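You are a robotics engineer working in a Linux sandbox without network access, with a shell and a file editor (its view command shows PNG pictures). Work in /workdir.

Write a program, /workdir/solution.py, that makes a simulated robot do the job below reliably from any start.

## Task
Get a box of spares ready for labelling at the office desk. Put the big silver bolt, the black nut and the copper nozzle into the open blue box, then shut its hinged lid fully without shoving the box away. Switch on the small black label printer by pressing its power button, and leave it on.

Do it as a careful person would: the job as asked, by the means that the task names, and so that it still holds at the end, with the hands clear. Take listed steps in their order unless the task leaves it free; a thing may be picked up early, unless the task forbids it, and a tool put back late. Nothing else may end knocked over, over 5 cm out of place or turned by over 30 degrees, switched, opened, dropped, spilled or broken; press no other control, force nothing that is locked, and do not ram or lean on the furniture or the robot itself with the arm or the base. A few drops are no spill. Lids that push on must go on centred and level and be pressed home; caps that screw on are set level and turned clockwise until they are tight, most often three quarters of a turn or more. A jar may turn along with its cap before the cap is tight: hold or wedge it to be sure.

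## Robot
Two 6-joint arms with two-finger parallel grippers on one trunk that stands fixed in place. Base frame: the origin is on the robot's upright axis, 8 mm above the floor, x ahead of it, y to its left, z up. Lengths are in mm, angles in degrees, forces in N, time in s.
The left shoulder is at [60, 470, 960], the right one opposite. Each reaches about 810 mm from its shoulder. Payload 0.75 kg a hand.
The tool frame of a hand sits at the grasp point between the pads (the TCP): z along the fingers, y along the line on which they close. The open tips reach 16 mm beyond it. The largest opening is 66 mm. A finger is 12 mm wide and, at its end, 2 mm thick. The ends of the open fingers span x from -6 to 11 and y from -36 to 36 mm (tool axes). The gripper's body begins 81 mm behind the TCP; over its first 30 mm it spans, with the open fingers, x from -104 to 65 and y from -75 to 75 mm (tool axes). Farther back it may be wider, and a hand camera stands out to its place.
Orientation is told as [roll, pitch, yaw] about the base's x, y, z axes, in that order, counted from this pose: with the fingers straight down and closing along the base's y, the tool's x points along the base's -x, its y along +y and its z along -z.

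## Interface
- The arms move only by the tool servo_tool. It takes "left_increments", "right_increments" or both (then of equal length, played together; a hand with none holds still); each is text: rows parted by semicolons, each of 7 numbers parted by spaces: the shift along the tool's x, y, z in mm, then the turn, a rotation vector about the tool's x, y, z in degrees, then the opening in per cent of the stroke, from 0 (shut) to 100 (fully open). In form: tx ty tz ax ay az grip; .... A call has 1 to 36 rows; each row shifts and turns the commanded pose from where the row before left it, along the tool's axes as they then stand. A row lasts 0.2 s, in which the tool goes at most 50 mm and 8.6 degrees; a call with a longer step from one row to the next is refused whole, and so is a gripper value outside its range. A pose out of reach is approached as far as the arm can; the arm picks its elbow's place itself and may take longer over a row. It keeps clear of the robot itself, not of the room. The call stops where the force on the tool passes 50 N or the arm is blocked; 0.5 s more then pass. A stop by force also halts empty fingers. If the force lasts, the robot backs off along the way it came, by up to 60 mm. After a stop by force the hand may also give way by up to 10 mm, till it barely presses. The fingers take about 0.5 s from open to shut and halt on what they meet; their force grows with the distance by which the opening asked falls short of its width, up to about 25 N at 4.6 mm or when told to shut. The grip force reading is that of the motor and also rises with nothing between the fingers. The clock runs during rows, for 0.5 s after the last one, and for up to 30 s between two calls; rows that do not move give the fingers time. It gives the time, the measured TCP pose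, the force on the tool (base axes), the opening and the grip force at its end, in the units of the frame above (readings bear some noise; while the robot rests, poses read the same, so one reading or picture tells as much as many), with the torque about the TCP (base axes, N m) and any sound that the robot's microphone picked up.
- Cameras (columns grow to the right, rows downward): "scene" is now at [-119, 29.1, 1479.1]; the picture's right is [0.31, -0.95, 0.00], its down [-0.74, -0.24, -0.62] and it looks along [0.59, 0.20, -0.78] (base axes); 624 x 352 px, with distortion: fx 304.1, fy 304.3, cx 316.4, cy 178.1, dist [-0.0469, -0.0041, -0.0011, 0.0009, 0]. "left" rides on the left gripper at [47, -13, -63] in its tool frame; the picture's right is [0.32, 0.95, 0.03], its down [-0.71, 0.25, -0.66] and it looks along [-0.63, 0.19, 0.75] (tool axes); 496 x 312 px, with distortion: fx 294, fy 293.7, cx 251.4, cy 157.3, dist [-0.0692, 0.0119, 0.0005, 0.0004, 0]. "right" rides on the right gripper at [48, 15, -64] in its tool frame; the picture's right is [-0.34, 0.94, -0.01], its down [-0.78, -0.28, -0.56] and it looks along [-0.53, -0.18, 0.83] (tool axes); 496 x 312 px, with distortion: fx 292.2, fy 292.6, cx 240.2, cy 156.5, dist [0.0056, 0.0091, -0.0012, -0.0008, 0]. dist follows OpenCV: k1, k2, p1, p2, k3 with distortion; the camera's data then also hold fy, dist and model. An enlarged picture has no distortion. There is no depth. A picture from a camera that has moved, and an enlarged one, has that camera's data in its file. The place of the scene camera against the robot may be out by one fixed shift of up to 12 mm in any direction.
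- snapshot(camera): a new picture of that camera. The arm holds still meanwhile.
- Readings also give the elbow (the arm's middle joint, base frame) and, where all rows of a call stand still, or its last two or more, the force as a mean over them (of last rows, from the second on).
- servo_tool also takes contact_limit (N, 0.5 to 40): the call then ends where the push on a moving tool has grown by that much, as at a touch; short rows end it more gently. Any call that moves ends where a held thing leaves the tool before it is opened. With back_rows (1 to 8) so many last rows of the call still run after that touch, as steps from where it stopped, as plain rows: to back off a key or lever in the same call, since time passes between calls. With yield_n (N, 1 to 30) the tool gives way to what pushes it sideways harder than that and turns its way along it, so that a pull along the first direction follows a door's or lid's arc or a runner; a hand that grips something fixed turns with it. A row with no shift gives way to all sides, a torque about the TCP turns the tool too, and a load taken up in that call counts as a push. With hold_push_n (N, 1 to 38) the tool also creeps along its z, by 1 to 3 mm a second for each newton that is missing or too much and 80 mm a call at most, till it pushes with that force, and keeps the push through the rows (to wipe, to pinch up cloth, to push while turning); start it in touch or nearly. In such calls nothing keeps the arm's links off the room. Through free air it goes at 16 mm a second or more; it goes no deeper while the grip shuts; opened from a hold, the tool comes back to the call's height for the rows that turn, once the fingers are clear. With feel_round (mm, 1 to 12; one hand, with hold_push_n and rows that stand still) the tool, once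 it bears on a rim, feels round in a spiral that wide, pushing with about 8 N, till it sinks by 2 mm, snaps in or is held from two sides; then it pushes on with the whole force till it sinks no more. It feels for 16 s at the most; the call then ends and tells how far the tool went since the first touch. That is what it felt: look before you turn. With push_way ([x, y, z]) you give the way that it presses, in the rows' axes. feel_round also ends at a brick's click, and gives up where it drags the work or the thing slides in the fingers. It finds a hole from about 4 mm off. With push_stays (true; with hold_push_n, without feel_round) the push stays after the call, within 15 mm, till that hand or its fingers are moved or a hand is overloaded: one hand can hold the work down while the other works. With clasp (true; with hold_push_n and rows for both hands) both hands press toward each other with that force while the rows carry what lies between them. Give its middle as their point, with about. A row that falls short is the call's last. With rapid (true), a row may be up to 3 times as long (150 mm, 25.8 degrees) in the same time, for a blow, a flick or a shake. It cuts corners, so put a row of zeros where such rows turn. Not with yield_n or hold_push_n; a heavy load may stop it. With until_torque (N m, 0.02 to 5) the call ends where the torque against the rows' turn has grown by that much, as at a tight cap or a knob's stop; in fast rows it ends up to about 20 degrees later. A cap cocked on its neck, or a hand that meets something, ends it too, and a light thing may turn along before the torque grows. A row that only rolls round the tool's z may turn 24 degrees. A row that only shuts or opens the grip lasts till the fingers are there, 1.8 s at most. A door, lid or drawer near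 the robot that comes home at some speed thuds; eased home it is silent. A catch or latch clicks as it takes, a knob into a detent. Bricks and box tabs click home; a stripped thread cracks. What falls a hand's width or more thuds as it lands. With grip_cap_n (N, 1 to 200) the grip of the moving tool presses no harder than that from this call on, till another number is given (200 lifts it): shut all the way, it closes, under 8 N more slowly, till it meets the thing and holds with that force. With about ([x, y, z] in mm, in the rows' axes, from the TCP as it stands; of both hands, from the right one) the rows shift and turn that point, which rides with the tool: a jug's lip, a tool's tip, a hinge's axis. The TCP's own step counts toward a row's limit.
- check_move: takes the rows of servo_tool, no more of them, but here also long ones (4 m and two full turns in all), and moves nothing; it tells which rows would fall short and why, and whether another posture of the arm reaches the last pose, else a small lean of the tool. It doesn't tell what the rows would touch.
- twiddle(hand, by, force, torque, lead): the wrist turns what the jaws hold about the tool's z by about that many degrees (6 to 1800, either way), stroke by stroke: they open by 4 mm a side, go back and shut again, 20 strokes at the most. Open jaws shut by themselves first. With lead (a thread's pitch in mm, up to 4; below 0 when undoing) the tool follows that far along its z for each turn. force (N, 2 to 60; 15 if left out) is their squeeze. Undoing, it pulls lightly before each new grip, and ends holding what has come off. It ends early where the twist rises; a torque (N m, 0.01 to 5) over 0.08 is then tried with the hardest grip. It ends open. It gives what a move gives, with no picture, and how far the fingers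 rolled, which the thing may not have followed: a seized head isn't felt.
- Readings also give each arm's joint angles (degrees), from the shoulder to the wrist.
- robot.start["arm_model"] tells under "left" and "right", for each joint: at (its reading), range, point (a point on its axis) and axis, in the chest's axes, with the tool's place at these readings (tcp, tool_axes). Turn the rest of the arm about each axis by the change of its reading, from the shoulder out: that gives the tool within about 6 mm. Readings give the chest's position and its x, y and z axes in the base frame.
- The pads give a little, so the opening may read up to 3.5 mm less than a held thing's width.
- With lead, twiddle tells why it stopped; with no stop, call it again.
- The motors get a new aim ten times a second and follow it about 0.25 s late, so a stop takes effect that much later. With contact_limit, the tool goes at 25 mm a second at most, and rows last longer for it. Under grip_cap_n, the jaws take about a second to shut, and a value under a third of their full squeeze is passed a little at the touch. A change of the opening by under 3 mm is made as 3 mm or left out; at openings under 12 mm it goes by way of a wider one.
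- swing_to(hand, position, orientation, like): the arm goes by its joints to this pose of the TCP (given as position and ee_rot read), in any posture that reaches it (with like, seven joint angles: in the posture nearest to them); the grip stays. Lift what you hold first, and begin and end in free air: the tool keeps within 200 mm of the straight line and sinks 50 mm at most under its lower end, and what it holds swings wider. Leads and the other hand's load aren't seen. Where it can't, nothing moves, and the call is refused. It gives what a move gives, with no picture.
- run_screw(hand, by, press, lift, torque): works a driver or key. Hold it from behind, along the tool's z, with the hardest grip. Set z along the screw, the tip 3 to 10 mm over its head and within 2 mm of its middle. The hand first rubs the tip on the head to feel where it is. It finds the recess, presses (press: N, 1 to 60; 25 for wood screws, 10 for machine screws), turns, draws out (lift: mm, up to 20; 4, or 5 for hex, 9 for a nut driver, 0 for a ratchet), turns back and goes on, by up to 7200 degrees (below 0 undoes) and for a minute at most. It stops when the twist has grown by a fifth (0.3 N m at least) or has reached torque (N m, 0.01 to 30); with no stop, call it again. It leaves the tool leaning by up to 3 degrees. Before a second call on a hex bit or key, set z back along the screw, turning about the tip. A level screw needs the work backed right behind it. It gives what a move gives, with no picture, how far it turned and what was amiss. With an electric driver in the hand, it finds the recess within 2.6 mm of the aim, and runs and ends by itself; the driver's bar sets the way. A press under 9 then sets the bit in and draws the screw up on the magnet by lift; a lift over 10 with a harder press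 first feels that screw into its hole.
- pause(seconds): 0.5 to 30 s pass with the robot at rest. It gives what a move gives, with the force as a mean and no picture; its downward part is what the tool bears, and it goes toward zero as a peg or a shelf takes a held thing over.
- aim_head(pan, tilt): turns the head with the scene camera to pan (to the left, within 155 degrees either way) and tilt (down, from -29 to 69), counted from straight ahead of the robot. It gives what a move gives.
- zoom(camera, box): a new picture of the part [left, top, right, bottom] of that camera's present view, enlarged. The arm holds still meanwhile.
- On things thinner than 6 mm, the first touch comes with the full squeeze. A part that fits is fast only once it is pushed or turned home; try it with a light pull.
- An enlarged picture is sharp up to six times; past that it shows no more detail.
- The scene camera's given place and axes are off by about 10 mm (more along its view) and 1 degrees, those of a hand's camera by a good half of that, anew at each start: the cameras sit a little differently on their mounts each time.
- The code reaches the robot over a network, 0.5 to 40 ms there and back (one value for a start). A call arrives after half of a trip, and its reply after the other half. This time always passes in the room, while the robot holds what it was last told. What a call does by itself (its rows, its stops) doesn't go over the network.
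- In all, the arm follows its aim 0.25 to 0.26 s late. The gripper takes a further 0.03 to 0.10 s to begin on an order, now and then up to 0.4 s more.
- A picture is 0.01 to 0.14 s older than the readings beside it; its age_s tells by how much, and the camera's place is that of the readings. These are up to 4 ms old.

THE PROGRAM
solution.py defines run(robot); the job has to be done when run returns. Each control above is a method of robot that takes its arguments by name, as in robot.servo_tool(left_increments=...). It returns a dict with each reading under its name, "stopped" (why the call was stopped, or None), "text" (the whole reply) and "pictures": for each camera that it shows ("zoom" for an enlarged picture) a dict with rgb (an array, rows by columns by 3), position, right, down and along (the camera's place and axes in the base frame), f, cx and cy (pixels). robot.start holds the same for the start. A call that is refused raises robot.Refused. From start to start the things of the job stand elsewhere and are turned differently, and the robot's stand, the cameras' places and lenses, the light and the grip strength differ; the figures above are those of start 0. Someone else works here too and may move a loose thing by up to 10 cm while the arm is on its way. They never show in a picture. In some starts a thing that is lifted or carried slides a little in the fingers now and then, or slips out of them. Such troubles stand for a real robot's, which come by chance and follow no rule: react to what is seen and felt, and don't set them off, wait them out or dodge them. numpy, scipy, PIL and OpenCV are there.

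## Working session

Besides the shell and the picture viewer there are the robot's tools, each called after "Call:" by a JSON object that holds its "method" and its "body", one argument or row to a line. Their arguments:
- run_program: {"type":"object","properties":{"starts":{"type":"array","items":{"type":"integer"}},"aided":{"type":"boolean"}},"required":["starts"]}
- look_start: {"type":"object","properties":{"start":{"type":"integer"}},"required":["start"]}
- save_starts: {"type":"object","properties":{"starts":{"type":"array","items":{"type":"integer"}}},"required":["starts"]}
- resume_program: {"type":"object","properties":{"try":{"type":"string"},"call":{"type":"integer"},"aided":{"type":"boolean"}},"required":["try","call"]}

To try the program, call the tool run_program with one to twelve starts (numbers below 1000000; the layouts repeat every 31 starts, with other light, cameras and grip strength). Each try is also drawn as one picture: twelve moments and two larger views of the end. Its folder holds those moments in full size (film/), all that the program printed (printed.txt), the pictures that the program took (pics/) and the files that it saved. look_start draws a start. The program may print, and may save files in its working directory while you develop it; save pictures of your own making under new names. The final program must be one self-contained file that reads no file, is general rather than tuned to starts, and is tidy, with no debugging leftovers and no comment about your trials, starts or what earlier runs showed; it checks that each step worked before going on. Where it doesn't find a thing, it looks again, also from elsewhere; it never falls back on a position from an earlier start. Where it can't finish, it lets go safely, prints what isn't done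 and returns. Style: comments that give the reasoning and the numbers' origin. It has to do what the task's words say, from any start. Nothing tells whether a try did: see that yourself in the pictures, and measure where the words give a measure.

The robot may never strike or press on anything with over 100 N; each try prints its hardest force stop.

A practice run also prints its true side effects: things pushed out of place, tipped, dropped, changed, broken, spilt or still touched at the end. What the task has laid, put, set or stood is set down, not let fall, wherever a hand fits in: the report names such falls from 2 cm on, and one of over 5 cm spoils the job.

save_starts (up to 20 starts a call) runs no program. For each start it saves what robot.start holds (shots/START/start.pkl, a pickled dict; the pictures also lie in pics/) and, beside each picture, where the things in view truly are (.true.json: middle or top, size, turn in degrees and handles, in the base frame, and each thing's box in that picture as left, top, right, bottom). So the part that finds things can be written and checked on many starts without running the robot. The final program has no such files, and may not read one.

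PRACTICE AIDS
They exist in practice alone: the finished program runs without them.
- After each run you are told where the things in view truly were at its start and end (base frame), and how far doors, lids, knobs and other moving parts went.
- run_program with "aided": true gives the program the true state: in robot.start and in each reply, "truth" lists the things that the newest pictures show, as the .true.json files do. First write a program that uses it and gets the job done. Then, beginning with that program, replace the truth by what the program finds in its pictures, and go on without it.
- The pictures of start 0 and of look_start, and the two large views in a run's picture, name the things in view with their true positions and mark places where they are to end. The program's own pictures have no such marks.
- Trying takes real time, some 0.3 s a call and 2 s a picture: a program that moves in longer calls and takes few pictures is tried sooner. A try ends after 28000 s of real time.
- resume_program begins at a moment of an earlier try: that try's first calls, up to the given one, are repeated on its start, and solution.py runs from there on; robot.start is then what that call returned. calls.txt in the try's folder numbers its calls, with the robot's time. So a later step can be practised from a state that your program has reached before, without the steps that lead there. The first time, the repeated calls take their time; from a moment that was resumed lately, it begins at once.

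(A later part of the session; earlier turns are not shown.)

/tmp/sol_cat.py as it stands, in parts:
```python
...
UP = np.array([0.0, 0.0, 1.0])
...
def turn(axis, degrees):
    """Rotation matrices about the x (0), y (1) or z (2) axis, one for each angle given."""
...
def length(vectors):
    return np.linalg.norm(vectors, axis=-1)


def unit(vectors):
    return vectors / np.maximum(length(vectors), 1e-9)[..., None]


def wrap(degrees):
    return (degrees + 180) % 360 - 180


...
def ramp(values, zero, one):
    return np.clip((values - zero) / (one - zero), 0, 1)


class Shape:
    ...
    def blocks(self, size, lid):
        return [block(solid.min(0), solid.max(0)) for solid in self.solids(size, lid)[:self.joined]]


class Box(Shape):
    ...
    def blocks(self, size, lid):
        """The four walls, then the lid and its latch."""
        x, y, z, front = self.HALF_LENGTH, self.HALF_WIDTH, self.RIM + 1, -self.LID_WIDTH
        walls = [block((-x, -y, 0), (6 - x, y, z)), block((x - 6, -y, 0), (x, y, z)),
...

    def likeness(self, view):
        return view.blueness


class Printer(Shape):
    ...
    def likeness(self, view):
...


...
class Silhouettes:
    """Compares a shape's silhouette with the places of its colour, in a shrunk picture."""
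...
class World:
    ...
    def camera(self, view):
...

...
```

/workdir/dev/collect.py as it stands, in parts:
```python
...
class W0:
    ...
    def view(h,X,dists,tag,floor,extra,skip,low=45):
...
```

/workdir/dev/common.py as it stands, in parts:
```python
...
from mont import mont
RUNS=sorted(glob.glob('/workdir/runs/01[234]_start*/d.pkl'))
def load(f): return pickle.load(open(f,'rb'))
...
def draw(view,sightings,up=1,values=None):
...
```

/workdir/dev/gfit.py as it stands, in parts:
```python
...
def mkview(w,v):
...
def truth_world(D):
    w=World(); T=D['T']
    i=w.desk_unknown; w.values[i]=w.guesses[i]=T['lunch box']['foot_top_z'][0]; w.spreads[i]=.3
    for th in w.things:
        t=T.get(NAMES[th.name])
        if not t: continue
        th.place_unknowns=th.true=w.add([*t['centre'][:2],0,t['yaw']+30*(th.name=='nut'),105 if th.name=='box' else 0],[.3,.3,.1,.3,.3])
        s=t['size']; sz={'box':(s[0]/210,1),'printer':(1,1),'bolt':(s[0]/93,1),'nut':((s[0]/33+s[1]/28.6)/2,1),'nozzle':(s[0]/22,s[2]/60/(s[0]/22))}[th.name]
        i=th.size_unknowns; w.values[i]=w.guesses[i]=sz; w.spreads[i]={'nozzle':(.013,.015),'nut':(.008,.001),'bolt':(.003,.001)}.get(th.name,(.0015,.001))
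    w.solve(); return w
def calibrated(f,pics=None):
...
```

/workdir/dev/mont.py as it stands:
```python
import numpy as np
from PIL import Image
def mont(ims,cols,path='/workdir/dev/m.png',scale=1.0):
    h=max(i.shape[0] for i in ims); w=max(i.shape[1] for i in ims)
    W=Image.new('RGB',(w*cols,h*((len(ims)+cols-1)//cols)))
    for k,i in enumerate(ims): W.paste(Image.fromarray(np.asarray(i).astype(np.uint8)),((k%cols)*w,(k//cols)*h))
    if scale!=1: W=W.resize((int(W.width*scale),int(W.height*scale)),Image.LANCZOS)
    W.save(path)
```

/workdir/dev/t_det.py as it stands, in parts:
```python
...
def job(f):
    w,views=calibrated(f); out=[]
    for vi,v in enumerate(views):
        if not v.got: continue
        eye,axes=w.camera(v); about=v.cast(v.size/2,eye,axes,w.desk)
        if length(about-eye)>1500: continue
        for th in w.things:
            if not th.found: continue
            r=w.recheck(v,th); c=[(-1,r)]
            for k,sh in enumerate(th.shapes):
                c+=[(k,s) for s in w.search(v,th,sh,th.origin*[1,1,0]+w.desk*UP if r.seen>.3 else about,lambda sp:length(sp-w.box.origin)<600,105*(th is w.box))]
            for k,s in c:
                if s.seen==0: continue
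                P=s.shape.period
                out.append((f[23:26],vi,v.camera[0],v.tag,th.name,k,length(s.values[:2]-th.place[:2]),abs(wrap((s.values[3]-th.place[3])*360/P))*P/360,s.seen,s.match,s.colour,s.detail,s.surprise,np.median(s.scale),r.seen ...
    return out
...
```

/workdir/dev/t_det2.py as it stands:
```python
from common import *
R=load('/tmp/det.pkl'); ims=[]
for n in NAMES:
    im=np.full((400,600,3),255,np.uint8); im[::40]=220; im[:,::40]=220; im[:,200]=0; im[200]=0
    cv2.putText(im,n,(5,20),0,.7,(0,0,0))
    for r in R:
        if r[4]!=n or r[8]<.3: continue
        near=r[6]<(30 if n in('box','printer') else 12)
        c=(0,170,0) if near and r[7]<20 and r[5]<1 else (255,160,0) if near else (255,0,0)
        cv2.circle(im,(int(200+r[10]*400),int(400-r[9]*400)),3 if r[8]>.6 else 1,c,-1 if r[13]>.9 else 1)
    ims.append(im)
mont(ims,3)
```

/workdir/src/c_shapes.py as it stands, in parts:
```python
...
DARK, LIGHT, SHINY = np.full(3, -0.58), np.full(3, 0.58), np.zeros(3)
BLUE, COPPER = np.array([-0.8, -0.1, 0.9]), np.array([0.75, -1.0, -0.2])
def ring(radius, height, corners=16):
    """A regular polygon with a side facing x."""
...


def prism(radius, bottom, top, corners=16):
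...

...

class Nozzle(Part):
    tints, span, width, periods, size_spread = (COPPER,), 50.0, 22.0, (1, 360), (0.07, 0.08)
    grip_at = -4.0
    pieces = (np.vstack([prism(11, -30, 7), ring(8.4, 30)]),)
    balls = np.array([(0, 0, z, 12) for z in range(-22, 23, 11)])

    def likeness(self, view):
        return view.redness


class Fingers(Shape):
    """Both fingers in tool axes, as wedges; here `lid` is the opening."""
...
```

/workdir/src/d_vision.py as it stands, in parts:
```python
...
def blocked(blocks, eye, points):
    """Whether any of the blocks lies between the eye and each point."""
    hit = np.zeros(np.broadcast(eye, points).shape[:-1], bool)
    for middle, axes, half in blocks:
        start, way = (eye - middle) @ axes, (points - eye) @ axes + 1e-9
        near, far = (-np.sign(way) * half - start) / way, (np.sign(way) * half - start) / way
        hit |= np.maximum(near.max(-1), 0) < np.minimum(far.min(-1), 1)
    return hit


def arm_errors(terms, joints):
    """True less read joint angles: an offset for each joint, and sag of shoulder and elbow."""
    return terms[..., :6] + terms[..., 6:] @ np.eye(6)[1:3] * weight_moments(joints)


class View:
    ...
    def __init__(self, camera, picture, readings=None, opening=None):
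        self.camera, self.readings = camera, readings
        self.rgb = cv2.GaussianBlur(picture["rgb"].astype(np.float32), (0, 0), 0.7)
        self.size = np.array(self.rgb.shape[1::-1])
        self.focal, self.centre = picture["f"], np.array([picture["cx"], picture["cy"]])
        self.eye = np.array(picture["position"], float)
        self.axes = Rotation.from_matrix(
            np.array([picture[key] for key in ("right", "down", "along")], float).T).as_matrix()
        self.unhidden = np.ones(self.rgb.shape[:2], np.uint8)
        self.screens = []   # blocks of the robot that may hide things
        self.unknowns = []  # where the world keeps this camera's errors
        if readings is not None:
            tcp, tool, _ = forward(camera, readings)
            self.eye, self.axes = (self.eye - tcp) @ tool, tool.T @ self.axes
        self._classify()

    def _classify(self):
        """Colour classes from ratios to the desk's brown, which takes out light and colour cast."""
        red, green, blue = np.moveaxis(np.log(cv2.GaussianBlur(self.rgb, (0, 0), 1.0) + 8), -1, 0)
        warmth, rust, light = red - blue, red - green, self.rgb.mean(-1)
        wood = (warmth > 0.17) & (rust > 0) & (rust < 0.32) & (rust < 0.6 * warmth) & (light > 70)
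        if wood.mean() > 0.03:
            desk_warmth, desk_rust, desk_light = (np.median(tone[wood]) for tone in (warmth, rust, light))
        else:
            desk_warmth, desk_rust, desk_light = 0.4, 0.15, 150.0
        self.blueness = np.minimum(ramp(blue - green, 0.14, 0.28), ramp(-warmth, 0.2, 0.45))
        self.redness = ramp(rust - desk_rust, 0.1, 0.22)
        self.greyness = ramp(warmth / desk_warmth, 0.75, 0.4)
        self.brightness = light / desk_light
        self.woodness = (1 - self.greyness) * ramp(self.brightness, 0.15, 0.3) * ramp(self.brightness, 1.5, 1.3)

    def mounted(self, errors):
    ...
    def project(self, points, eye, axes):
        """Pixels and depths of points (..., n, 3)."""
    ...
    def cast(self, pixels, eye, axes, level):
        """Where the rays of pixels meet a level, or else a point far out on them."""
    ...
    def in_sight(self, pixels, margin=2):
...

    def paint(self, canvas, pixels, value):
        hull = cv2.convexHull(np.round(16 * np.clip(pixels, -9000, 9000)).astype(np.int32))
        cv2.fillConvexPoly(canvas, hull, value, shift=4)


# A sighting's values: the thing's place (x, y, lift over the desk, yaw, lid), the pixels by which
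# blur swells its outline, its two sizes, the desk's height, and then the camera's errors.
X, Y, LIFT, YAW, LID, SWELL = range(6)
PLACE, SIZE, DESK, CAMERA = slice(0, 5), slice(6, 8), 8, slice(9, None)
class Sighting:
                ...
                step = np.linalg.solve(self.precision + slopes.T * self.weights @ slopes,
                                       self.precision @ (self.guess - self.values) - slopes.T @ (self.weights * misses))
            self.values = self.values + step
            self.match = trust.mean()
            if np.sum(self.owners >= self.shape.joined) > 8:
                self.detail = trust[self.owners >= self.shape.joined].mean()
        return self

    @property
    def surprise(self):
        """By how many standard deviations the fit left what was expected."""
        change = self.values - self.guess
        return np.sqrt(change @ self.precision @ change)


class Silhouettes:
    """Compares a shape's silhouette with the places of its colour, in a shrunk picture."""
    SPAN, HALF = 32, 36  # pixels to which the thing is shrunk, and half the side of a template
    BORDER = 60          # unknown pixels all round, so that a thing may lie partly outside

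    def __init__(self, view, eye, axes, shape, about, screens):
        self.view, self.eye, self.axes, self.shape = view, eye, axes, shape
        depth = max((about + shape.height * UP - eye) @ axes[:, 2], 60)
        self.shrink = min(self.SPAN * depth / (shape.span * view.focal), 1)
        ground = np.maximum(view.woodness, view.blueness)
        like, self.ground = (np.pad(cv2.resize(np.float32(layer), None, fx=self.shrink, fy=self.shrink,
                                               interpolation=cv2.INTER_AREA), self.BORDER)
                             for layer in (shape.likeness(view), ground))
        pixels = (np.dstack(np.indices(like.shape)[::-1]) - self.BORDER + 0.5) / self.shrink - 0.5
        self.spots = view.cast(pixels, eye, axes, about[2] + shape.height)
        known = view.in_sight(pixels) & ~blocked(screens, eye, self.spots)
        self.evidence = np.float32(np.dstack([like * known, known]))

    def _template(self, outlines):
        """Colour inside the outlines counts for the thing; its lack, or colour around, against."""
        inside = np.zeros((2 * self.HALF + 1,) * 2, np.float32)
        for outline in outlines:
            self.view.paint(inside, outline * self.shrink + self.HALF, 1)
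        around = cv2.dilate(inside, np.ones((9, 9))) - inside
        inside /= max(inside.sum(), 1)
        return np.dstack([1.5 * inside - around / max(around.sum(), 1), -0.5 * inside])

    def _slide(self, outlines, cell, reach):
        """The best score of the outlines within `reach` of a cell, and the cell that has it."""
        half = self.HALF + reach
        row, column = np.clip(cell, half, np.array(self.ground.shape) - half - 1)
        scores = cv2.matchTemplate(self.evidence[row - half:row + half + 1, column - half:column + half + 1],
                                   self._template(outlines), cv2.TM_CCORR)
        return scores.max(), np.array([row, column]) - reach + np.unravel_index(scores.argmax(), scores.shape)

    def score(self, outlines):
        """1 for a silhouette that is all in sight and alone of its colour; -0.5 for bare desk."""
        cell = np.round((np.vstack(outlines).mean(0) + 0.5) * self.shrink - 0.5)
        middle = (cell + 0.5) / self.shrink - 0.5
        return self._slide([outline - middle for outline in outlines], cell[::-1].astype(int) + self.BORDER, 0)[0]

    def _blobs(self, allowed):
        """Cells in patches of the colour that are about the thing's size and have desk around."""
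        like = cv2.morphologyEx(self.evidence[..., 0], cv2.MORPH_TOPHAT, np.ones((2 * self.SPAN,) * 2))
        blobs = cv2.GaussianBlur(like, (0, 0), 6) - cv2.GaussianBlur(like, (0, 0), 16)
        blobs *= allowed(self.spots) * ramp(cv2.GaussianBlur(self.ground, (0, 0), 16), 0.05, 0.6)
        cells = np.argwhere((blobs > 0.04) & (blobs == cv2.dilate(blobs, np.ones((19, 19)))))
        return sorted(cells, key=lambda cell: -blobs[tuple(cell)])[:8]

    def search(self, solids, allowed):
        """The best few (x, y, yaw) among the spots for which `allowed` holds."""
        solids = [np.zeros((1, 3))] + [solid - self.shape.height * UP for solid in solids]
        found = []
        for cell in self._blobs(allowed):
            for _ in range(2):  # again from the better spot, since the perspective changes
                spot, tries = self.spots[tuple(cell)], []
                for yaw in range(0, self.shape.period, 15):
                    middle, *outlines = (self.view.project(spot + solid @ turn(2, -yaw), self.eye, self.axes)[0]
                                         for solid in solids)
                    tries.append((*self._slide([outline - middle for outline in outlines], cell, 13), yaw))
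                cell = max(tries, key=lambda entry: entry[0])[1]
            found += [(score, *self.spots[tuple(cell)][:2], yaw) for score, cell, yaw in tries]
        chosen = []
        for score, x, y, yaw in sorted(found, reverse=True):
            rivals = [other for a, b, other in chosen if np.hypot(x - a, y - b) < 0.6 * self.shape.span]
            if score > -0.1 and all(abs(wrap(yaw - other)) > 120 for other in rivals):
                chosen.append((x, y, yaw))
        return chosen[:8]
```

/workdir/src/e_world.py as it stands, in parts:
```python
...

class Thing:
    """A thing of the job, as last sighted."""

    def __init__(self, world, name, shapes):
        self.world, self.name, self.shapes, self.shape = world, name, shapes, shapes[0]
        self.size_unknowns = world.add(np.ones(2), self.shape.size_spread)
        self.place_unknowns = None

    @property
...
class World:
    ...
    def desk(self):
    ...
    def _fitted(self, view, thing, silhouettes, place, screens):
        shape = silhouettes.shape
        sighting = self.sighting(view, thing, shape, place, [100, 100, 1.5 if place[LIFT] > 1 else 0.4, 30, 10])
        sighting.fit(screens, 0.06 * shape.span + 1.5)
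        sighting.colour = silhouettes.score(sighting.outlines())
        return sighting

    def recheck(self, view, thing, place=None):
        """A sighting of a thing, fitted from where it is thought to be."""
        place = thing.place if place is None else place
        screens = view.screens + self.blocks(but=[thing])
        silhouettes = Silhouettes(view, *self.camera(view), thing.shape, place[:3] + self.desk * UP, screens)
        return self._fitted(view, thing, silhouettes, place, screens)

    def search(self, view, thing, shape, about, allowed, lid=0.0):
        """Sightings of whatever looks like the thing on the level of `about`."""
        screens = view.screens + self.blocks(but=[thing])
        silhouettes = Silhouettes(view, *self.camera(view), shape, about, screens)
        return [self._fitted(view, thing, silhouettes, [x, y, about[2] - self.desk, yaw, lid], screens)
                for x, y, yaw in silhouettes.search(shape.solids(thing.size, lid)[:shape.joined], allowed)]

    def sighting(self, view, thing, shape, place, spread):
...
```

View /workdir/dev/m.png

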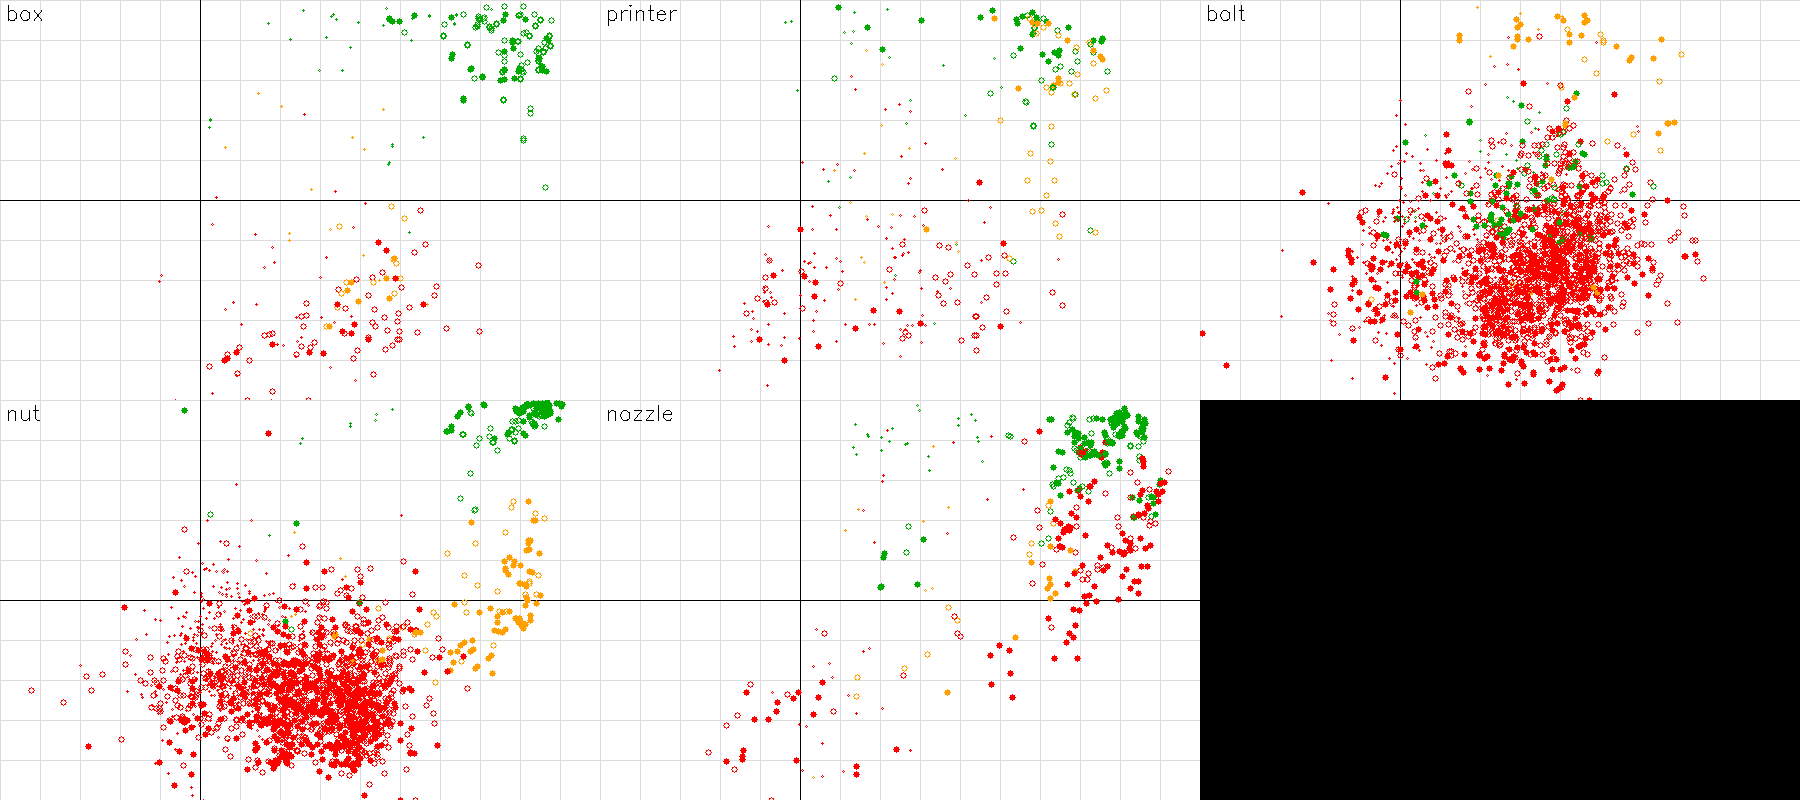

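```bash
cd /workdir/src && python - <<'E'
s=open('d_vision.py').read()
a=s.index("    hit = np.zeros(np.broadcast"); b=s.index("def arm_errors")
s=s[:a]+'''    ways = np.float32(points - eye)
    starts = np.float32(eye if np.ndim(eye) == 1 else np.broadcast_to(eye, ways.shape)).reshape(-1, 3)
    hit = np.zeros(ways.size // 3, bool)
    for middle, axes, half in blocks:
        start = np.float32(axes.T @ (starts - middle).T)
        pace = 1 / (np.float32(axes.T) @ ways.reshape(-1, 3).T + np.float32(1e-12))
        spread = np.abs(np.float32(half)[:, None] * pace)
        hit |= np.maximum((-start * pace - spread).max(0), 0) < np.minimum((spread - start * pace).min(0), 1)
    return hit.reshape(ways.shape[:-1])


'''+s[b:]
s=s.replace('''            for _ in range(2):  # again from the better spot, since the perspective changes
''','''            # A big thing is tried again from the better spot, since its perspective changes.
            for _ in range(1 if isinstance(self.shape, Part) else 2):
''')
open('d_vision.py','w').write(s)
s=open('c_shapes.py').read()
s=s.replace('''class Nozzle(Part):
    tints, span, width, periods, size_spread = (COPPER,), 50.0, 22.0, (1, 360), (0.07, 0.08)
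    grip_at = -4.0
    pieces = (np.vstack([prism(11, -30, 7), ring(8.4, 30)]),)
    balls = np.array([(0, 0, z, 12) for z in range(-22, 23, 11)])
''','''class Nozzle(Part):
    """A tube, and the dark bore at each end, which tells a standing one from a lying one."""
    tints, span, width, periods = (COPPER, DARK, DARK), 50.0, 22.0, (1, 360)
    size_spread, grip_at = (0.07, 0.08), -4.0
    pieces = np.vstack([prism(11, -30, 8), ring(8.3, 30)]), ring(6.3, 30), ring(9, -30)
    balls = np.array([(0, 0, z, 12) for z in range(-22, 23, 11)])

    def shows(self, index, points, eye):
        facing = unit(eye - self.height * UP) @ self.posture[:, 2]
        return np.full(len(points), (True, facing > 0.25, facing < -0.25)[index])
''')
open('c_shapes.py','w').write(s)
s=open('../dev/gfit.py').read()
s=s.replace("30*(th.name=='nut')","30*(th.name=='nut')+180*(th.name=='bolt')")
open('../dev/gfit.py','w').write(s)
E
cd ../dev; sed -i 's/for th in w.things:/for th in (w.parts[0],w.parts[2]):/' t_det.py; sed -i "s/for n in NAMES:/for n in ('bolt','nozzle'):/; s/mont(ims,3)/mont(ims,2)/" t_det2.py; time python t_det.py && python t_det2.py
```

```text
real	1m22.493s
user	2m32.586s
sys	0m1.186s
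```

View /workdir/dev/m.png

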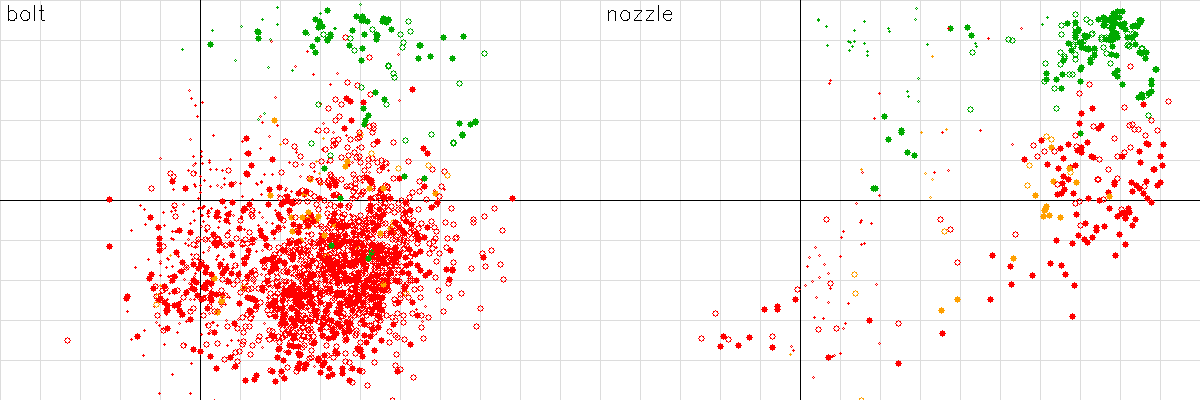

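```bash
cd /workdir/dev; cat > t_det3.py <<'E'
from common import *
R=load('/tmp/det.pkl')
fm=lambda r:'%s v%d %s %s k%d d%.0f a%.0f seen%.2f m%.2f c%.2f det%.2f z%.1f sc%.1f'%(r[0],r[1],r[2],r[3],*r[5:14])
for n in ('bolt','nozzle'):
    print(n,'false'); [print('  ',fm(r)) for r in R if r[4]==n and r[6]>12 and r[9]>.74 and r[8]>.55]
    print(n,'missed'); k=0
    for key in sorted({r[:2] for r in R if r[4]==n and r[14]>.7}):
        c=[r for r in R if r[:2]==key and r[4]==n and r[6]<12 and r[7]<20]; k+=1
        s=[r for r in c if r[5]==0]; p=[r for r in c if r[5]==-1]
        if not s or max(r[9] for r in s)<.75: print('  ',key,fm(max(s,key=lambda r:r[9])) if s else None,'| pred',p and 'm%.2f c%.2f d%.0f'%(p[0][9],p[0][10],p[0][6]))
    print(k)
E
python t_det3.py
```

```text
bolt false
   124 v0 s lunch box k0 d393 a69 seen1.00 m0.74 c0.41 det0.40 z0.4 sc1.0
   125 v0 s lunch box k0 d433 a90 seen0.84 m0.75 c0.37 det0.40 z2.2 sc1.0
   128 v14 s over k0 d307 a32 seen1.00 m0.79 c0.39 det0.40 z0.2 sc0.7
   134 v7 r calib k0 d451 a97 seen0.65 m0.86 c0.42 det0.40 z1.0 sc0.5
   134 v7 r calib k0 d449 a71 seen0.62 m0.91 c0.36 det0.40 z1.0 sc0.5
   136 v3 s hex nut k0 d342 a91 seen0.61 m0.78 c0.53 det0.40 z1.6 sc1.6
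   136 v10 r hex nut k0 d293 a87 seen1.00 m0.75 c0.38 det0.40 z2.2 sc0.9
   141 v12 r label printer k0 d504 a31 seen0.82 m0.76 c0.43 det0.40 z1.1 sc0.4
   146 v11 l label printer k0 d433 a27 seen0.86 m0.75 c0.34 det0.40 z0.1 sc0.5
   147 v7 r calib k0 d15 a178 seen0.69 m0.79 c0.37 det0.40 z0.5 sc0.9
bolt missed
   ('124', 2) 124 v2 s hex bolt k0 d12 a0 seen1.00 m0.58 c0.31 det0.59 z0.5 sc1.8 | pred m0.97 c0.32 d0
   ('125', 0) None | pred m0.95 c0.42 d0
   ('126', 2) 126 v2 s hex bolt k0 d8 a0 seen1.00 m0.69 c0.41 det0.08 z0.6 sc1.6 | pred m0.95 c0.40 d0
   ('126', 3) 126 v3 s hex nut k0 d8 a0 seen1.00 m0.70 c0.41 det0.22 z0.7 sc1.6 | pred m0.95 c0.41 d0
   ('126', 9) None | pred m0.92 c0.38 d0
   ('128', 7) None | pred m0.74 c0.47 d1
   ('129', 0) 129 v0 s lunch box k0 d3 a4 seen1.00 m0.69 c0.65 det0.40 z0.6 sc1.0 | pred m0.69 c0.65 d3
   ('129', 1) 129 v1 s hex bolt k0 d3 a4 seen1.00 m0.66 c0.66 det0.90 z0.6 sc1.5 | pred m0.66 c0.66 d3
   ('129', 2) 129 v2 s hex nut k0 d3 a4 seen1.00 m0.69 c0.68 det0.90 z0.6 sc1.5 | pred m0.69 c0.68 d3
   ('129', 3) 129 v3 s gas nozzle k0 d3 a4 seen1.00 m0.69 c0.69 det0.90 z0.5 sc1.5 | pred m0.70 c0.69 d3
   ('129', 6) 129 v6 l calib k0 d1 a1 seen0.89 m0.66 c0.58 det0.40 z1.6 sc0.6 | pred m0.66 c0.58 d1
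   ('129', 10) 129 v10 l gas nozzle k0 d2 a3 seen0.98 m0.71 c0.42 det0.40 z2.0 sc1.1 | pred m0.71 c0.42 d2
   ('129', 13) 129 v13 s over k0 d3 a4 seen1.00 m0.64 c0.63 det0.40 z0.3 sc0.7 | pred m0.64 c0.63 d3
   ('132', 8) 132 v8 l hex bolt k0 d4 a0 seen1.00 m0.73 c0.41 det0.50 z1.3 sc1.8 | pred m0.85 c0.40 d0
   ('132', 13) None | pred m0.64 c0.28 d3
   ('133', 0) None | pred m0.91 c0.33 d0
   ('133', 8) None | pred m0.89 c0.03 d0
   ('133', 13) None | pred m0.87 c0.39 d0
   ('134', 3) None | pred m0.93 c0.31 d0
   ('134', 5) 134 v5 r calib k0 d2 a4 seen1.00 m0.65 c0.51 det0.40 z0.2 sc0.7 | pred m0.95 c0.52 d0
   ('134', 9) None | pred m0.92 c0.26 d0
   ('134', 14) None | pred m0.90 c0.38 d0
   ('136', 3) None | pred m0.90 c0.29 d0
   ('136', 9) None | pred m0.91 c0.33 d0
   ('136', 14) None | pred m0.78 c0.40 d1
   ('139', 8) 139 v8 l hex bolt k0 d10 a0 seen0.97 m0.56 c0.51 det0.35 z1.2 sc1.6 | pred m0.94 c0.47 d0
   ('141', 3) 141 v3 s hex nut k0 d10 a2 seen1.00 m0.55 c0.56 det0.15 z0.5 sc1.6 | pred m0.85 c0.55 d0
   ('146', 1) None | pred m0.35 c0.42 d9
   ('146', 3) None | pred m0.37 c0.43 d9
   ('146', 7) None | pred m0.74 c0.30 d0
   ('146', 13) None | pred []
   ('147', 8) None | pred m0.87 c0.29 d0
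   ('148', 4) None | pred m0.61 c0.33 d1
   ('148', 8) 148 v8 l hex bolt k0 d6 a10 seen0.97 m0.50 c0.35 det0.71 z0.3 sc1.6 | pred m0.89 c0.37 d0
64
nozzle false
   125 v14 s over k1 d17 a63 seen0.86 m0.79 c0.72 det0.40 z0.8 sc0.7
   129 v13 s over k1 d21 a137 seen0.83 m0.77 c0.70 det0.40 z1.6 sc0.6
   132 v4 l calib k1 d18 a61 seen0.56 m0.93 c0.55 det0.40 z1.0 sc0.7
   141 v14 s over k1 d22 a126 seen1.00 m0.75 c0.92 det0.40 z0.6 sc0.6
   148 v12 s over k1 d23 a73 seen1.00 m0.83 c0.83 det0.40 z0.4 sc0.6
nozzle missed
   ('134', 8) 134 v8 r calib k0 d1 a0 seen1.00 m0.71 c0.21 det0.85 z2.5 sc0.9 | pred m0.65 c0.22 d1
   ('136', 8) 136 v8 r calib k0 d2 a0 seen1.00 m0.53 c0.19 det0.95 z1.8 sc1.0 | pred m0.53 c0.18 d2
   ('139', 4) 139 v4 l calib k0 d0 a0 seen1.00 m0.73 c0.64 det0.40 z1.8 sc0.7 | pred m0.78 c0.64 d0
   ('141', 8) 141 v8 r calib k0 d0 a0 seen1.00 m0.61 c0.29 det0.97 z1.3 sc1.0 | pred m0.62 c0.27 d0
   ('146', 7) 146 v7 l calib k0 d0 a0 seen1.00 m0.67 c0.25 det0.97 z0.9 sc0.9 | pred m0.67 c0.25 d0
79
```

```bash
cd /workdir/src && python - <<'E'
s=open('d_vision.py').read()
a=s.index("class Silhouettes")
s=s[:a]+'''class Silhouettes:
    """Compares a shape's silhouette with the colours and edges of a shrunk picture."""
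    SPAN, HALF = 32, 36  # pixels to which the thing is shrunk, and half the side of a template
    BORDER = 60          # unknown pixels all round, so that a thing may lie partly outside

    def __init__(self, view, eye, axes, shape, about, screens):
        self.view, self.eye, self.axes, self.shape = view, eye, axes, shape
        depth = max((about + shape.height * UP - eye) @ axes[:, 2], 60)
        self.shrink = min(self.SPAN * depth / (shape.span * view.focal), 1)
        like, self.ground = self._shrunk(shape.likeness(view)), self._shrunk(view.bareness)
        pixels = (np.dstack(np.indices(like.shape)[::-1]) - self.BORDER + 0.5) / self.shrink - 0.5
        self.spots = view.cast(pixels, eye, axes, about[2] + shape.height)
        known = view.in_sight(pixels) & ~blocked(screens, eye, self.spots)
        grain = edge_grain(self._shrunk(view.rgb))
        grain /= length(grain)[..., None] + 12  # from about 4 grey levels a pixel, all edges count alike
        self.evidence = np.float32(np.dstack([like, known, grain]) * known[..., None])

    def _shrunk(self, layer):
        small = cv2.resize(np.float32(layer), None, fx=self.shrink, fy=self.shrink, interpolation=cv2.INTER_AREA)
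        return cv2.copyMakeBorder(small, *[self.BORDER] * 4, cv2.BORDER_REPLICATE)

    def _template(self, outlines, edge_weight):
        """Colour inside the outlines counts for the thing; its lack, or colour around, against."""
        inside = np.zeros((6 * self.HALF + 3,) * 2, np.uint8)
        for outline in outlines:
            paint(inside, 3 * (outline * self.shrink + self.HALF) + 1, 255)
        inside = np.float32(cv2.blur(inside, (3, 3))[1::3, 1::3]) / 255
        around = cv2.dilate(inside, np.ones((9, 9))) - inside
        grain = edge_grain(inside)
        inside /= max(inside.sum(), 1)
        return np.dstack([1.5 * inside - around / max(around.sum(), 1), -0.5 * inside,
                          edge_weight * grain / max(length(grain).sum(), 1)])

    def _slide(self, template, cell, reach):
        """The best score of a template within `reach` of a cell, and the cell that has it."""
        half = self.HALF + reach
        row, column = np.clip(cell, half, np.array(self.ground.shape) - half - 1)
        patch = self.evidence[row - half:row + half + 1, column - half:column + half + 1]
        scores = cv2.matchTemplate(patch, template, cv2.TM_CCORR)
        return scores.max(), np.array([row, column]) - reach + np.unravel_index(scores.argmax(), scores.shape)

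    def colour_score(self, outlines):
        """1 for a silhouette that is all in sight and alone of its colour; -0.5 for bare desk."""
        cell = np.round((np.vstack(outlines).mean(0) + 0.5) * self.shrink - 0.5)
        middle = (cell + 0.5) / self.shrink - 0.5
        template = self._template([outline - middle for outline in outlines], 0)
        return self._slide(template, cell[::-1].astype(int) + self.BORDER, 0)[0]

    def _blobs(self, allowed):
        """Cells in patches of the colour that are about the thing's size, those on bare desk first."""
        like = cv2.morphologyEx(self.evidence[..., 0], cv2.MORPH_TOPHAT, np.ones((2 * self.SPAN,) * 2))
        like += 0.3 * length(self.evidence[..., 2:])
        blobs = (cv2.GaussianBlur(like, (0, 0), 7) - cv2.GaussianBlur(like, (0, 0), 18)) * allowed(self.spots)
        cells = np.argwhere((blobs > 0.05) & (blobs == cv2.dilate(blobs, np.ones((19, 19)))))
        blobs *= 0.03 + cv2.GaussianBlur(self.ground, (0, 0), 18) ** 3
        return sorted(cells, key=lambda cell: -blobs[tuple(cell)])[:8]

    def search(self, solids, allowed):
        """The best few (x, y, yaw) among the spots for which `allowed` holds."""
        solids = [np.zeros((1, 3))] + [solid - self.shape.height * UP for solid in solids]
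        found = []
        for cell in self._blobs(allowed):
            # A big thing is tried again from the better spot, since its perspective changes.
            for _ in range(1 if isinstance(self.shape, Part) else 2):
                spot, tries = self.spots[tuple(cell)], []
                for yaw in range(0, self.shape.period, 10):
                    middle, *outlines = (self.view.project(spot + solid @ turn(2, -yaw), self.eye, self.axes)[0]
                                         for solid in solids)
                    template = self._template([outline - middle for outline in outlines], 1.5)
                    tries.append((*self._slide(template, cell, 20), yaw))
                cell = max(tries, key=lambda entry: entry[0])[1]
            found += [(score, *self.spots[tuple(cell)][:2], yaw) for score, cell, yaw in tries]
        chosen = []
        for score, x, y, yaw in sorted(found, reverse=True):
            rivals = [other for a, b, other in chosen if np.hypot(x - a, y - b) < 0.6 * self.shape.span]
            if score > 0.3 and all(abs(wrap(yaw - other)) > 120 for other in rivals):
                chosen.append((x, y, yaw))
        return chosen[:6]


'''
s=s.replace("        self.woodness = (1 - self.greyness) * ramp(self.brightness, 0.15, 0.3) * ramp(self.brightness, 1.5, 1.3)\n","        desk = (1 - self.greyness) * ramp(self.brightness, 0.15, 0.3) * ramp(self.brightness, 1.5, 1.3)\n        self.bareness = np.maximum(desk, self.blueness)  # what a part may lie on\n")
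a=s.index("\n    def paint(self"); b=s.index("\n\n# A sighting's values")
s=s[:a]+s[b:]
s=s.replace('''def arm_errors''','''def paint(canvas, pixels, value):
    """Fill the convex hull of the pixels."""
    hull = cv2.convexHull(np.round(16 * np.clip(pixels, -9000, 9000)).astype(np.int32))
    cv2.fillConvexPoly(canvas, hull, value, shift=4)


def edge_grain(picture):
    """Squared gradients at twice their angle, so that edges of either sign point the same way."""
    dx, dy = (np.atleast_3d(cv2.Sobel(picture, -1, i, 1 - i, scale=1 / 8)) for i in (1, 0))
    return np.dstack([(dx * dx - dy * dy).sum(-1), 2 * (dx * dy).sum(-1)])


def arm_errors''')
open('d_vision.py','w').write(s)
s=open('e_world.py').read()
s=s.replace("view.paint(","paint(").replace("silhouettes.score(","silhouettes.colour_score(").replace("0.06 * shape.span + 1.5","0.04 * shape.span + 1")
open('e_world.py','w').write(s)
E
cd ../dev; sed -i 's/for th in (w.parts\[0\],w.parts\[2\]):/for th in w.parts[:1]:/; s/enumerate(th.shapes)/enumerate(th.shapes[:1])/' t_det.py;  time python t_det.py && python t_det3.py
```

```text
bolt false
   125 v3 s hex nut k0 d441 a90 seen0.60 m0.80 c0.29 det0.40 z2.9 sc1.5
   126 v8 l calib k0 d559 a107 seen1.00 m0.79 c0.25 det0.40 z3.7 sc0.5
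   126 v12 l label printer k0 d673 a109 seen0.60 m0.77 c0.32 det0.40 z0.5 sc0.4
   126 v14 s over k0 d330 a58 seen1.00 m0.79 c0.38 det0.40 z0.8 sc0.6
   128 v6 r calib k0 d338 a123 seen0.57 m0.88 c0.05 det0.40 z0.7 sc0.6
   129 v9 l hex nut k0 d963 a34 seen0.76 m0.79 c0.30 det0.40 z0.4 sc0.3
   132 v5 l calib k0 d380 a62 seen0.69 m0.79 c0.25 det0.40 z0.3 sc0.7
   132 v11 l label printer k0 d660 a99 seen0.66 m0.82 c0.23 det0.40 z0.9 sc0.4
   132 v13 s over k0 d487 a53 seen1.00 m0.75 c0.44 det0.40 z2.1 sc0.4
   133 v9 l hex nut k0 d695 a109 seen0.61 m0.81 c0.23 det0.40 z1.2 sc0.4
   133 v10 l gas nozzle k0 d76 a74 seen0.61 m0.74 c0.09 det0.40 z0.3 sc1.6
   134 v0 s lunch box k0 d543 a69 seen0.69 m0.85 c0.24 det0.40 z2.3 sc0.8
   134 v1 s label printer k0 d477 a100 seen0.80 m0.80 c0.28 det0.40 z0.8 sc1.0
   134 v10 r hex nut k0 d353 a92 seen0.61 m0.76 c0.15 det0.40 z5.0 sc0.9
   134 v14 s over k0 d540 a97 seen0.84 m0.84 c0.47 det0.40 z0.1 sc0.5
   134 v14 s over k0 d543 a70 seen0.70 m0.90 c0.26 det0.40 z0.2 sc0.5
   136 v3 s hex nut k0 d342 a91 seen0.62 m0.77 c0.53 det0.40 z1.6 sc1.6
   136 v7 r calib k0 d527 a75 seen1.00 m0.81 c0.27 det0.40 z1.8 sc0.4
   136 v7 r calib k0 d821 a71 seen0.70 m0.77 c0.23 det0.40 z1.1 sc0.4
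   136 v7 r calib k0 d536 a97 seen1.00 m0.78 c0.20 det0.40 z1.9 sc0.4
   139 v0 s lunch box k0 d400 a43 seen0.89 m0.74 c0.35 det0.40 z1.2 sc1.0
   146 v6 l calib k0 d462 a21 seen1.00 m0.75 c0.21 det0.40 z0.6 sc0.5
   146 v11 l label printer k0 d433 a27 seen0.86 m0.75 c0.33 det0.40 z0.1 sc0.5
   148 v4 l calib k0 d465 a174 seen0.56 m0.91 c0.35 det0.40 z0.1 sc0.6
bolt missed
   ('125', 2) 125 v2 s hex bolt k0 d3 a4 seen1.00 m0.72 c0.36 det0.97 z0.5 sc1.6 | pred m0.95 c0.47 d0
   ('125', 14) 125 v14 s over k0 d3 a4 seen1.00 m0.64 c0.43 det0.40 z0.2 sc0.7 | pred m0.92 c0.53 d0
   ('128', 7) 128 v7 r calib k0 d5 a6 seen1.00 m0.53 c0.35 det0.40 z0.5 sc0.7 | pred m0.74 c0.49 d0
   ('129', 6) 129 v6 l calib k0 d1 a1 seen0.89 m0.66 c0.62 det0.40 z1.6 sc0.6 | pred m0.66 c0.62 d1
   ('129', 10) 129 v10 l gas nozzle k0 d2 a3 seen0.98 m0.71 c0.45 det0.40 z2.0 sc1.1 | pred m0.75 c0.45 d0
   ('129', 13) 129 v13 s over k0 d3 a4 seen1.00 m0.64 c0.65 det0.40 z0.4 sc0.7 | pred m0.63 c0.65 d3
   ('132', 1) 132 v1 s hex bolt k0 d3 a3 seen1.00 m0.70 c0.15 det0.98 z0.4 sc1.6 | pred m0.92 c0.13 d0
   ('132', 3) 132 v3 s gas nozzle k0 d3 a3 seen1.00 m0.68 c0.15 det0.98 z0.4 sc1.6 | pred m0.90 c0.13 d0
   ('132', 8) None | pred m0.86 c0.40 d0
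   ('132', 13) 132 v13 s over k0 d1 a0 seen1.00 m0.65 c0.26 det0.40 z0.5 sc0.6 | pred m0.65 c0.26 d1
   ('134', 9) None | pred m0.92 c0.29 d0
   ('136', 9) 136 v9 r hex bolt k0 d12 a1 seen1.00 m0.64 c0.33 det0.79 z0.8 sc1.8 | pred m0.91 c0.33 d0
   ('139', 8) 139 v8 l hex bolt k0 d9 a1 seen0.97 m0.59 c0.52 det0.37 z1.1 sc1.6 | pred m0.94 c0.46 d0
   ('146', 1) None | pred m0.37 c0.39 d8
   ('146', 3) None | pred m0.40 c0.41 d9
   ('146', 4) None | pred []
   ('146', 7) 146 v7 l calib k0 d0 a0 seen1.00 m0.74 c0.30 det0.94 z0.4 sc0.8 | pred m0.74 c0.30 d0
   ('146', 8) None | pred m0.91 c0.67 d0
   ('147', 8) None | pred m0.87 c0.26 d0
   ('148', 4) 148 v4 l calib k0 d1 a2 seen1.00 m0.60 c0.32 det0.40 z1.0 sc0.5 | pred m0.65 c0.33 d1
   ('148', 8) None | pred m0.89 c0.38 d0
63
nozzle false
nozzle missed
0
real	1m54.575s
user	3m22.165s
sys	0m1.024s
```

```bash
cd /workdir/dev; cat > v7.py <<'E'
from gfit import *
R=load('/tmp/det.pkl'); print(sorted(round(float(r[11]),2) for r in R if r[5]==-1 and r[6]<3 and r[13]>1 and r[8]>.6))
ims=[]
for run,vi in(('134',9),('147',8),('148',8),('132',8),('146',1)):
    w,views=calibrated([f for f in RUNS if run in f][0]); v=views[vi]; th=w.parts[0]
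    S=Silhouettes(v,*w.camera(v),th.shape,th.origin,v.screens+w.blocks(but=[th]))
    c=w.search(v,th,th.shape,th.origin,lambda sp:length(sp-w.box.origin)<600)
    e=(np.dstack([S.evidence[...,0],length(S.evidence[...,2:]),.5-.5*S.evidence[...,1]])*255).astype(np.uint8)
    for k,b in enumerate(S._blobs(lambda sp:length(sp-w.box.origin)<600)): cv2.circle(e,(int(b[1]),int(b[0])),1,(255,255,255),-1)
    ims+=[draw(v,c)[:312,:496],cv2.resize(e[60:-60,60:-60],(496,312))]
mont(ims[::2]+ims[1::2],5,scale=.75)
E
python v7.py
```

```text
[0.4, 0.4, 0.74, 0.77, 0.8, 0.87, 0.88, 0.88, 0.91, 0.91, 0.91, 0.91, 0.92, 0.94, 0.95, 0.97, 0.97, 0.97, 0.98, 0.98, 0.98, 0.98, 0.98, 0.98, 0.98, 0.98, 0.98, 0.98, 0.98, 0.99, 0.99, 0.99, 0.99, 0.99, 0.99, 0.99, 0.99, 1.0, 1.0]
```

View /workdir/dev/m.png

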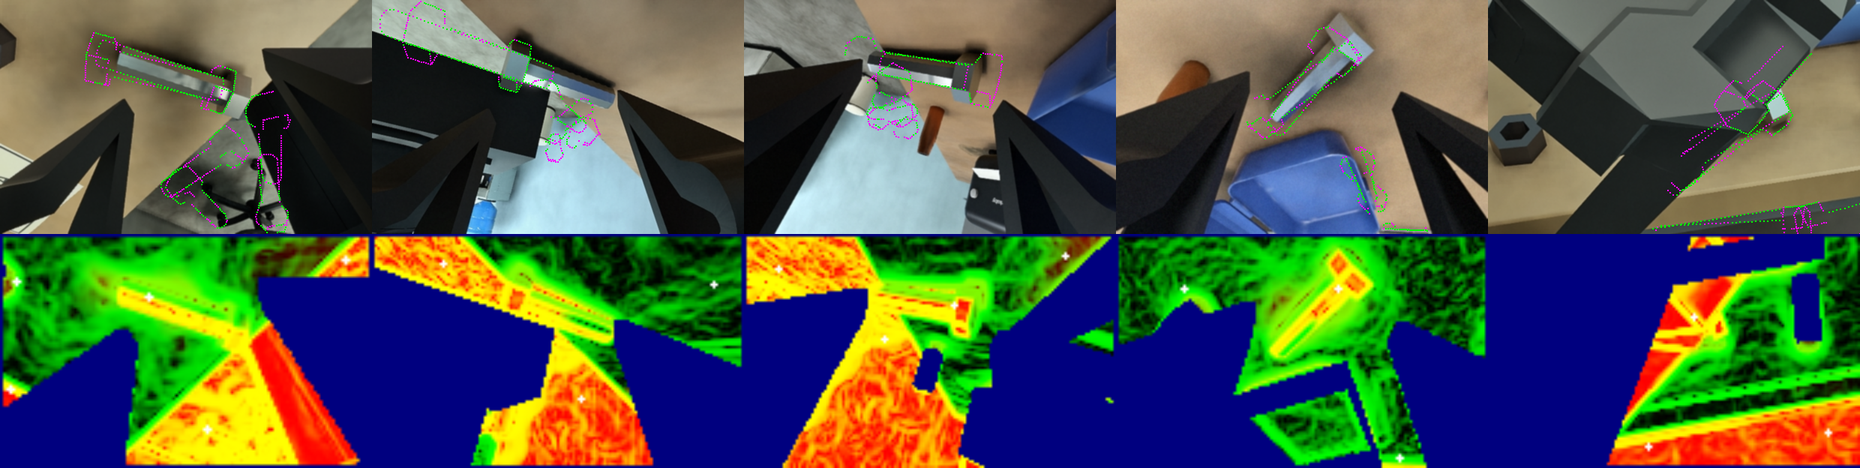

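```bash
cd /workdir/src && python - <<'E'
s=open('d_vision.py').read()
s=s.replace('''        grain = edge_grain(self._shrunk(view.rgb))
        grain /= length(grain)[..., None] + 12  # from about 4 grey levels a pixel, all edges count alike
''','''        grain = cv2.GaussianBlur(self._shrunk(view.grain), (0, 0), 0.6) * 2 / self.shrink
        grain /= np.maximum(length(grain), 1)[..., None]
''')
s=s.replace('''        self._classify()

''','''        # Thin edges, all counted alike: a shiny part's are faint, and a shadow's strong.
        edges = cv2.Canny(np.uint8(cv2.GaussianBlur(self.rgb, (0, 0), 0.7)), 16, 36, L2gradient=True)
        self.grain = unit(edge_grain(self.rgb)) * (edges[..., None] > 0)
        self._classify()

''',1)
a=s.index("    def _blobs(")
s=s[:a]+'''    def _seeds(self, allowed):
        """Cells in patches of the colour, those on bare desk first; all over if the area is small."""
        allowed = allowed(self.spots) * self.evidence[..., 1]
        like = cv2.morphologyEx(self.evidence[..., 0], cv2.MORPH_TOPHAT, np.ones((2 * self.SPAN,) * 2))
        like += 0.5 * length(self.evidence[..., 2:])
        blobs = (cv2.GaussianBlur(like, (0, 0), 7) - cv2.GaussianBlur(like, (0, 0), 18)) * allowed
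        cells = np.argwhere((blobs > 0.05) & (blobs == cv2.dilate(blobs, np.ones((19, 19)))))
        lattice = 26 * np.argwhere(cv2.blur(like * allowed, (26, 26))[::26, ::26] > 0.12)
        blobs *= 0.03 + cv2.GaussianBlur(self.ground, (0, 0), 18) ** 3
        return sorted(cells, key=lambda cell: -blobs[tuple(cell)])[:9] + list(lattice) * (len(lattice) < 14)

    def search(self, solids, allowed):
        """The best few (x, y, yaw) among the spots for which `allowed` holds."""
        solids = [np.zeros((1, 3))] + [solid - self.shape.height * UP for solid in solids]

        def tried(cell, yaw, reach):
            middle, *outlines = (self.view.project(self.spots[tuple(cell)] + solid @ turn(2, -yaw),
                                                   self.eye, self.axes)[0] for solid in solids)
            score, cell = self._slide(self._template([outline - middle for outline in outlines], 2), cell, reach)
            return score, tuple(cell), yaw

        chosen = []
        for score, cell, yaw in sorted((tried(cell, yaw, 19) for cell in self._seeds(allowed)
                                        for yaw in range(0, self.shape.period, 12)), reverse=True):
            rivals = [other for _, near, other in chosen if length(np.subtract(cell, near)) < 0.4 * self.SPAN]
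            if score > 0.2 and len(chosen) < 12 and all(abs(wrap(yaw - other)) > 40 for other in rivals):
                chosen.append((score, cell, yaw))
        # Again from the better spots, since the perspective changes, and in finer turns.
        for step in (8, 4):
            chosen = [max(tried(cell, yaw + k * step, 6) for k in (-1, 0, 1)) for _, cell, yaw in chosen]
        return [(*self.spots[cell][:2], yaw) for score, cell, yaw in sorted(set(chosen), reverse=True)[:6]
                if score > 0.6 * max(chosen)[0]]


'''
s=s.replace('''    @property
    def surprise(self):''','''    @property
    def merit(self):
        return self.match * min(0.6 + 0.5 * self.seen, 1) + 0.25 * self.detail + 0.25 * self.colour

    @property
    def surprise(self):''')
open('d_vision.py','w').write(s)
s=open('e_world.py').read()
s=s.replace('''        return [self._fitted(view, thing, silhouettes, [x, y, about[2] - self.desk, yaw, lid], screens)
                for x, y, yaw in silhouettes.search(shape.solids(thing.size, lid)[:shape.joined], allowed)]
''','''        found = [self._fitted(view, thing, silhouettes, [x, y, about[2] - self.desk, yaw, lid], screens)
                 for x, y, yaw in silhouettes.search(shape.solids(thing.size, lid)[:shape.joined], allowed)]
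        found.sort(key=lambda sighting: -sighting.merit)
        return [self._polished(sighting, thing, silhouettes, screens) for sighting in found[:2]] + found[2:]

    def _polished(self, sighting, thing, silhouettes, screens):
        """A middling fit may cling to a facet or a shadow: jog it and keep what fits better."""
        for along, across, yaw in np.r_[JOGS, -JOGS]:
            if 0.45 < sighting.match < 0.87:
                place = np.r_[sighting.values[:2], sighting.guess[LIFT], sighting.values[YAW] + yaw, sighting.values[LID]]
                place[:3] += turn(2, place[YAW]) @ [along, across, 0] * sighting.shape.span
                jogged = self._fitted(sighting.view, thing, silhouettes, place, screens)
                sighting = max(sighting, jogged, key=lambda one: one.merit)
        return sighting
''')
s=s.replace("        return self._fitted(view, thing, silhouettes, place, screens)\n","        return self._polished(self._fitted(view, thing, silhouettes, place, screens), thing, silhouettes, screens)\n")
s=s.replace("class Thing:","JOGS = np.array([(0.14, 0, 0), (0, 0.05, -5), (0, 0.06, 0)])  # in spans along x and y, and degrees\n\n\nclass Thing:")
open('e_world.py','w').write(s)
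E
cd ../dev; sed -i 's/r\[9\]>.74 and r\[8\]>.55/r[9]>.68 and r[8]>.55 and r[11]>.45/' t_det3.py; time python t_det.py && python t_det3.py
cat > v8.py <<'E'
from gfit import *
ims=[]
for run in('124','132','146','147'):
    f=[f for f in RUNS if run in f][0]; w,views=calibrated(f); D=load(f)
    v=mkview(w,D['views'][0]); eye,axes=w.camera(v)
    px=np.dstack(np.indices(v.rgb.shape[:2])[::-1]); m=blocked(v.screens,eye,v.cast(px,eye,axes,w.desk)).astype(np.uint8)
    im=(255*(v.rgb/255)**.7).astype(np.uint8); im[cv2.morphologyEx(m,cv2.MORPH_GRADIENT,np.ones((2,2)))>0]=(255,0,0); ims.append(im)
mont(ims,2,scale=1.1)
E
python v8.py
```

```text
bolt false
   125 v3 s hex nut k0 d505 a176 seen0.78 m0.73 c0.20 det0.62 z0.1 sc1.4
   147 v8 r hex bolt k0 d82 a166 seen1.00 m0.73 c0.44 det0.83 z0.3 sc1.8
bolt missed
   ('128', 7) 128 v7 r calib k0 d0 a0 seen1.00 m0.75 c0.49 det0.40 z2.4 sc0.7 | pred m0.75 c0.49 d0
   ('129', 10) 129 v10 l gas nozzle k0 d0 a0 seen0.97 m0.75 c0.45 det0.40 z0.1 sc1.1 | pred m0.76 c0.45 d0
   ('129', 13) 129 v13 s over k0 d6 a2 seen1.00 m0.69 c0.55 det0.40 z1.2 sc0.7 | pred m0.64 c0.65 d3
   ('132', 13) 132 v13 s over k0 d1 a0 seen1.00 m0.66 c0.26 det0.40 z0.6 sc0.6 | pred m0.65 c0.26 d1
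   ('146', 1) None | pred m0.39 c0.39 d8
   ('146', 3) None | pred m0.40 c0.42 d9
   ('146', 4) None | pred []
   ('147', 8) None | pred m0.87 c0.26 d0
   ('148', 4) 148 v4 l calib k0 d1 a2 seen1.00 m0.61 c0.32 det0.40 z1.0 sc0.5 | pred m0.65 c0.33 d1
63
nozzle false
nozzle missed
0
real	3m16.107s
user	5m47.100s
sys	0m1.314s
```

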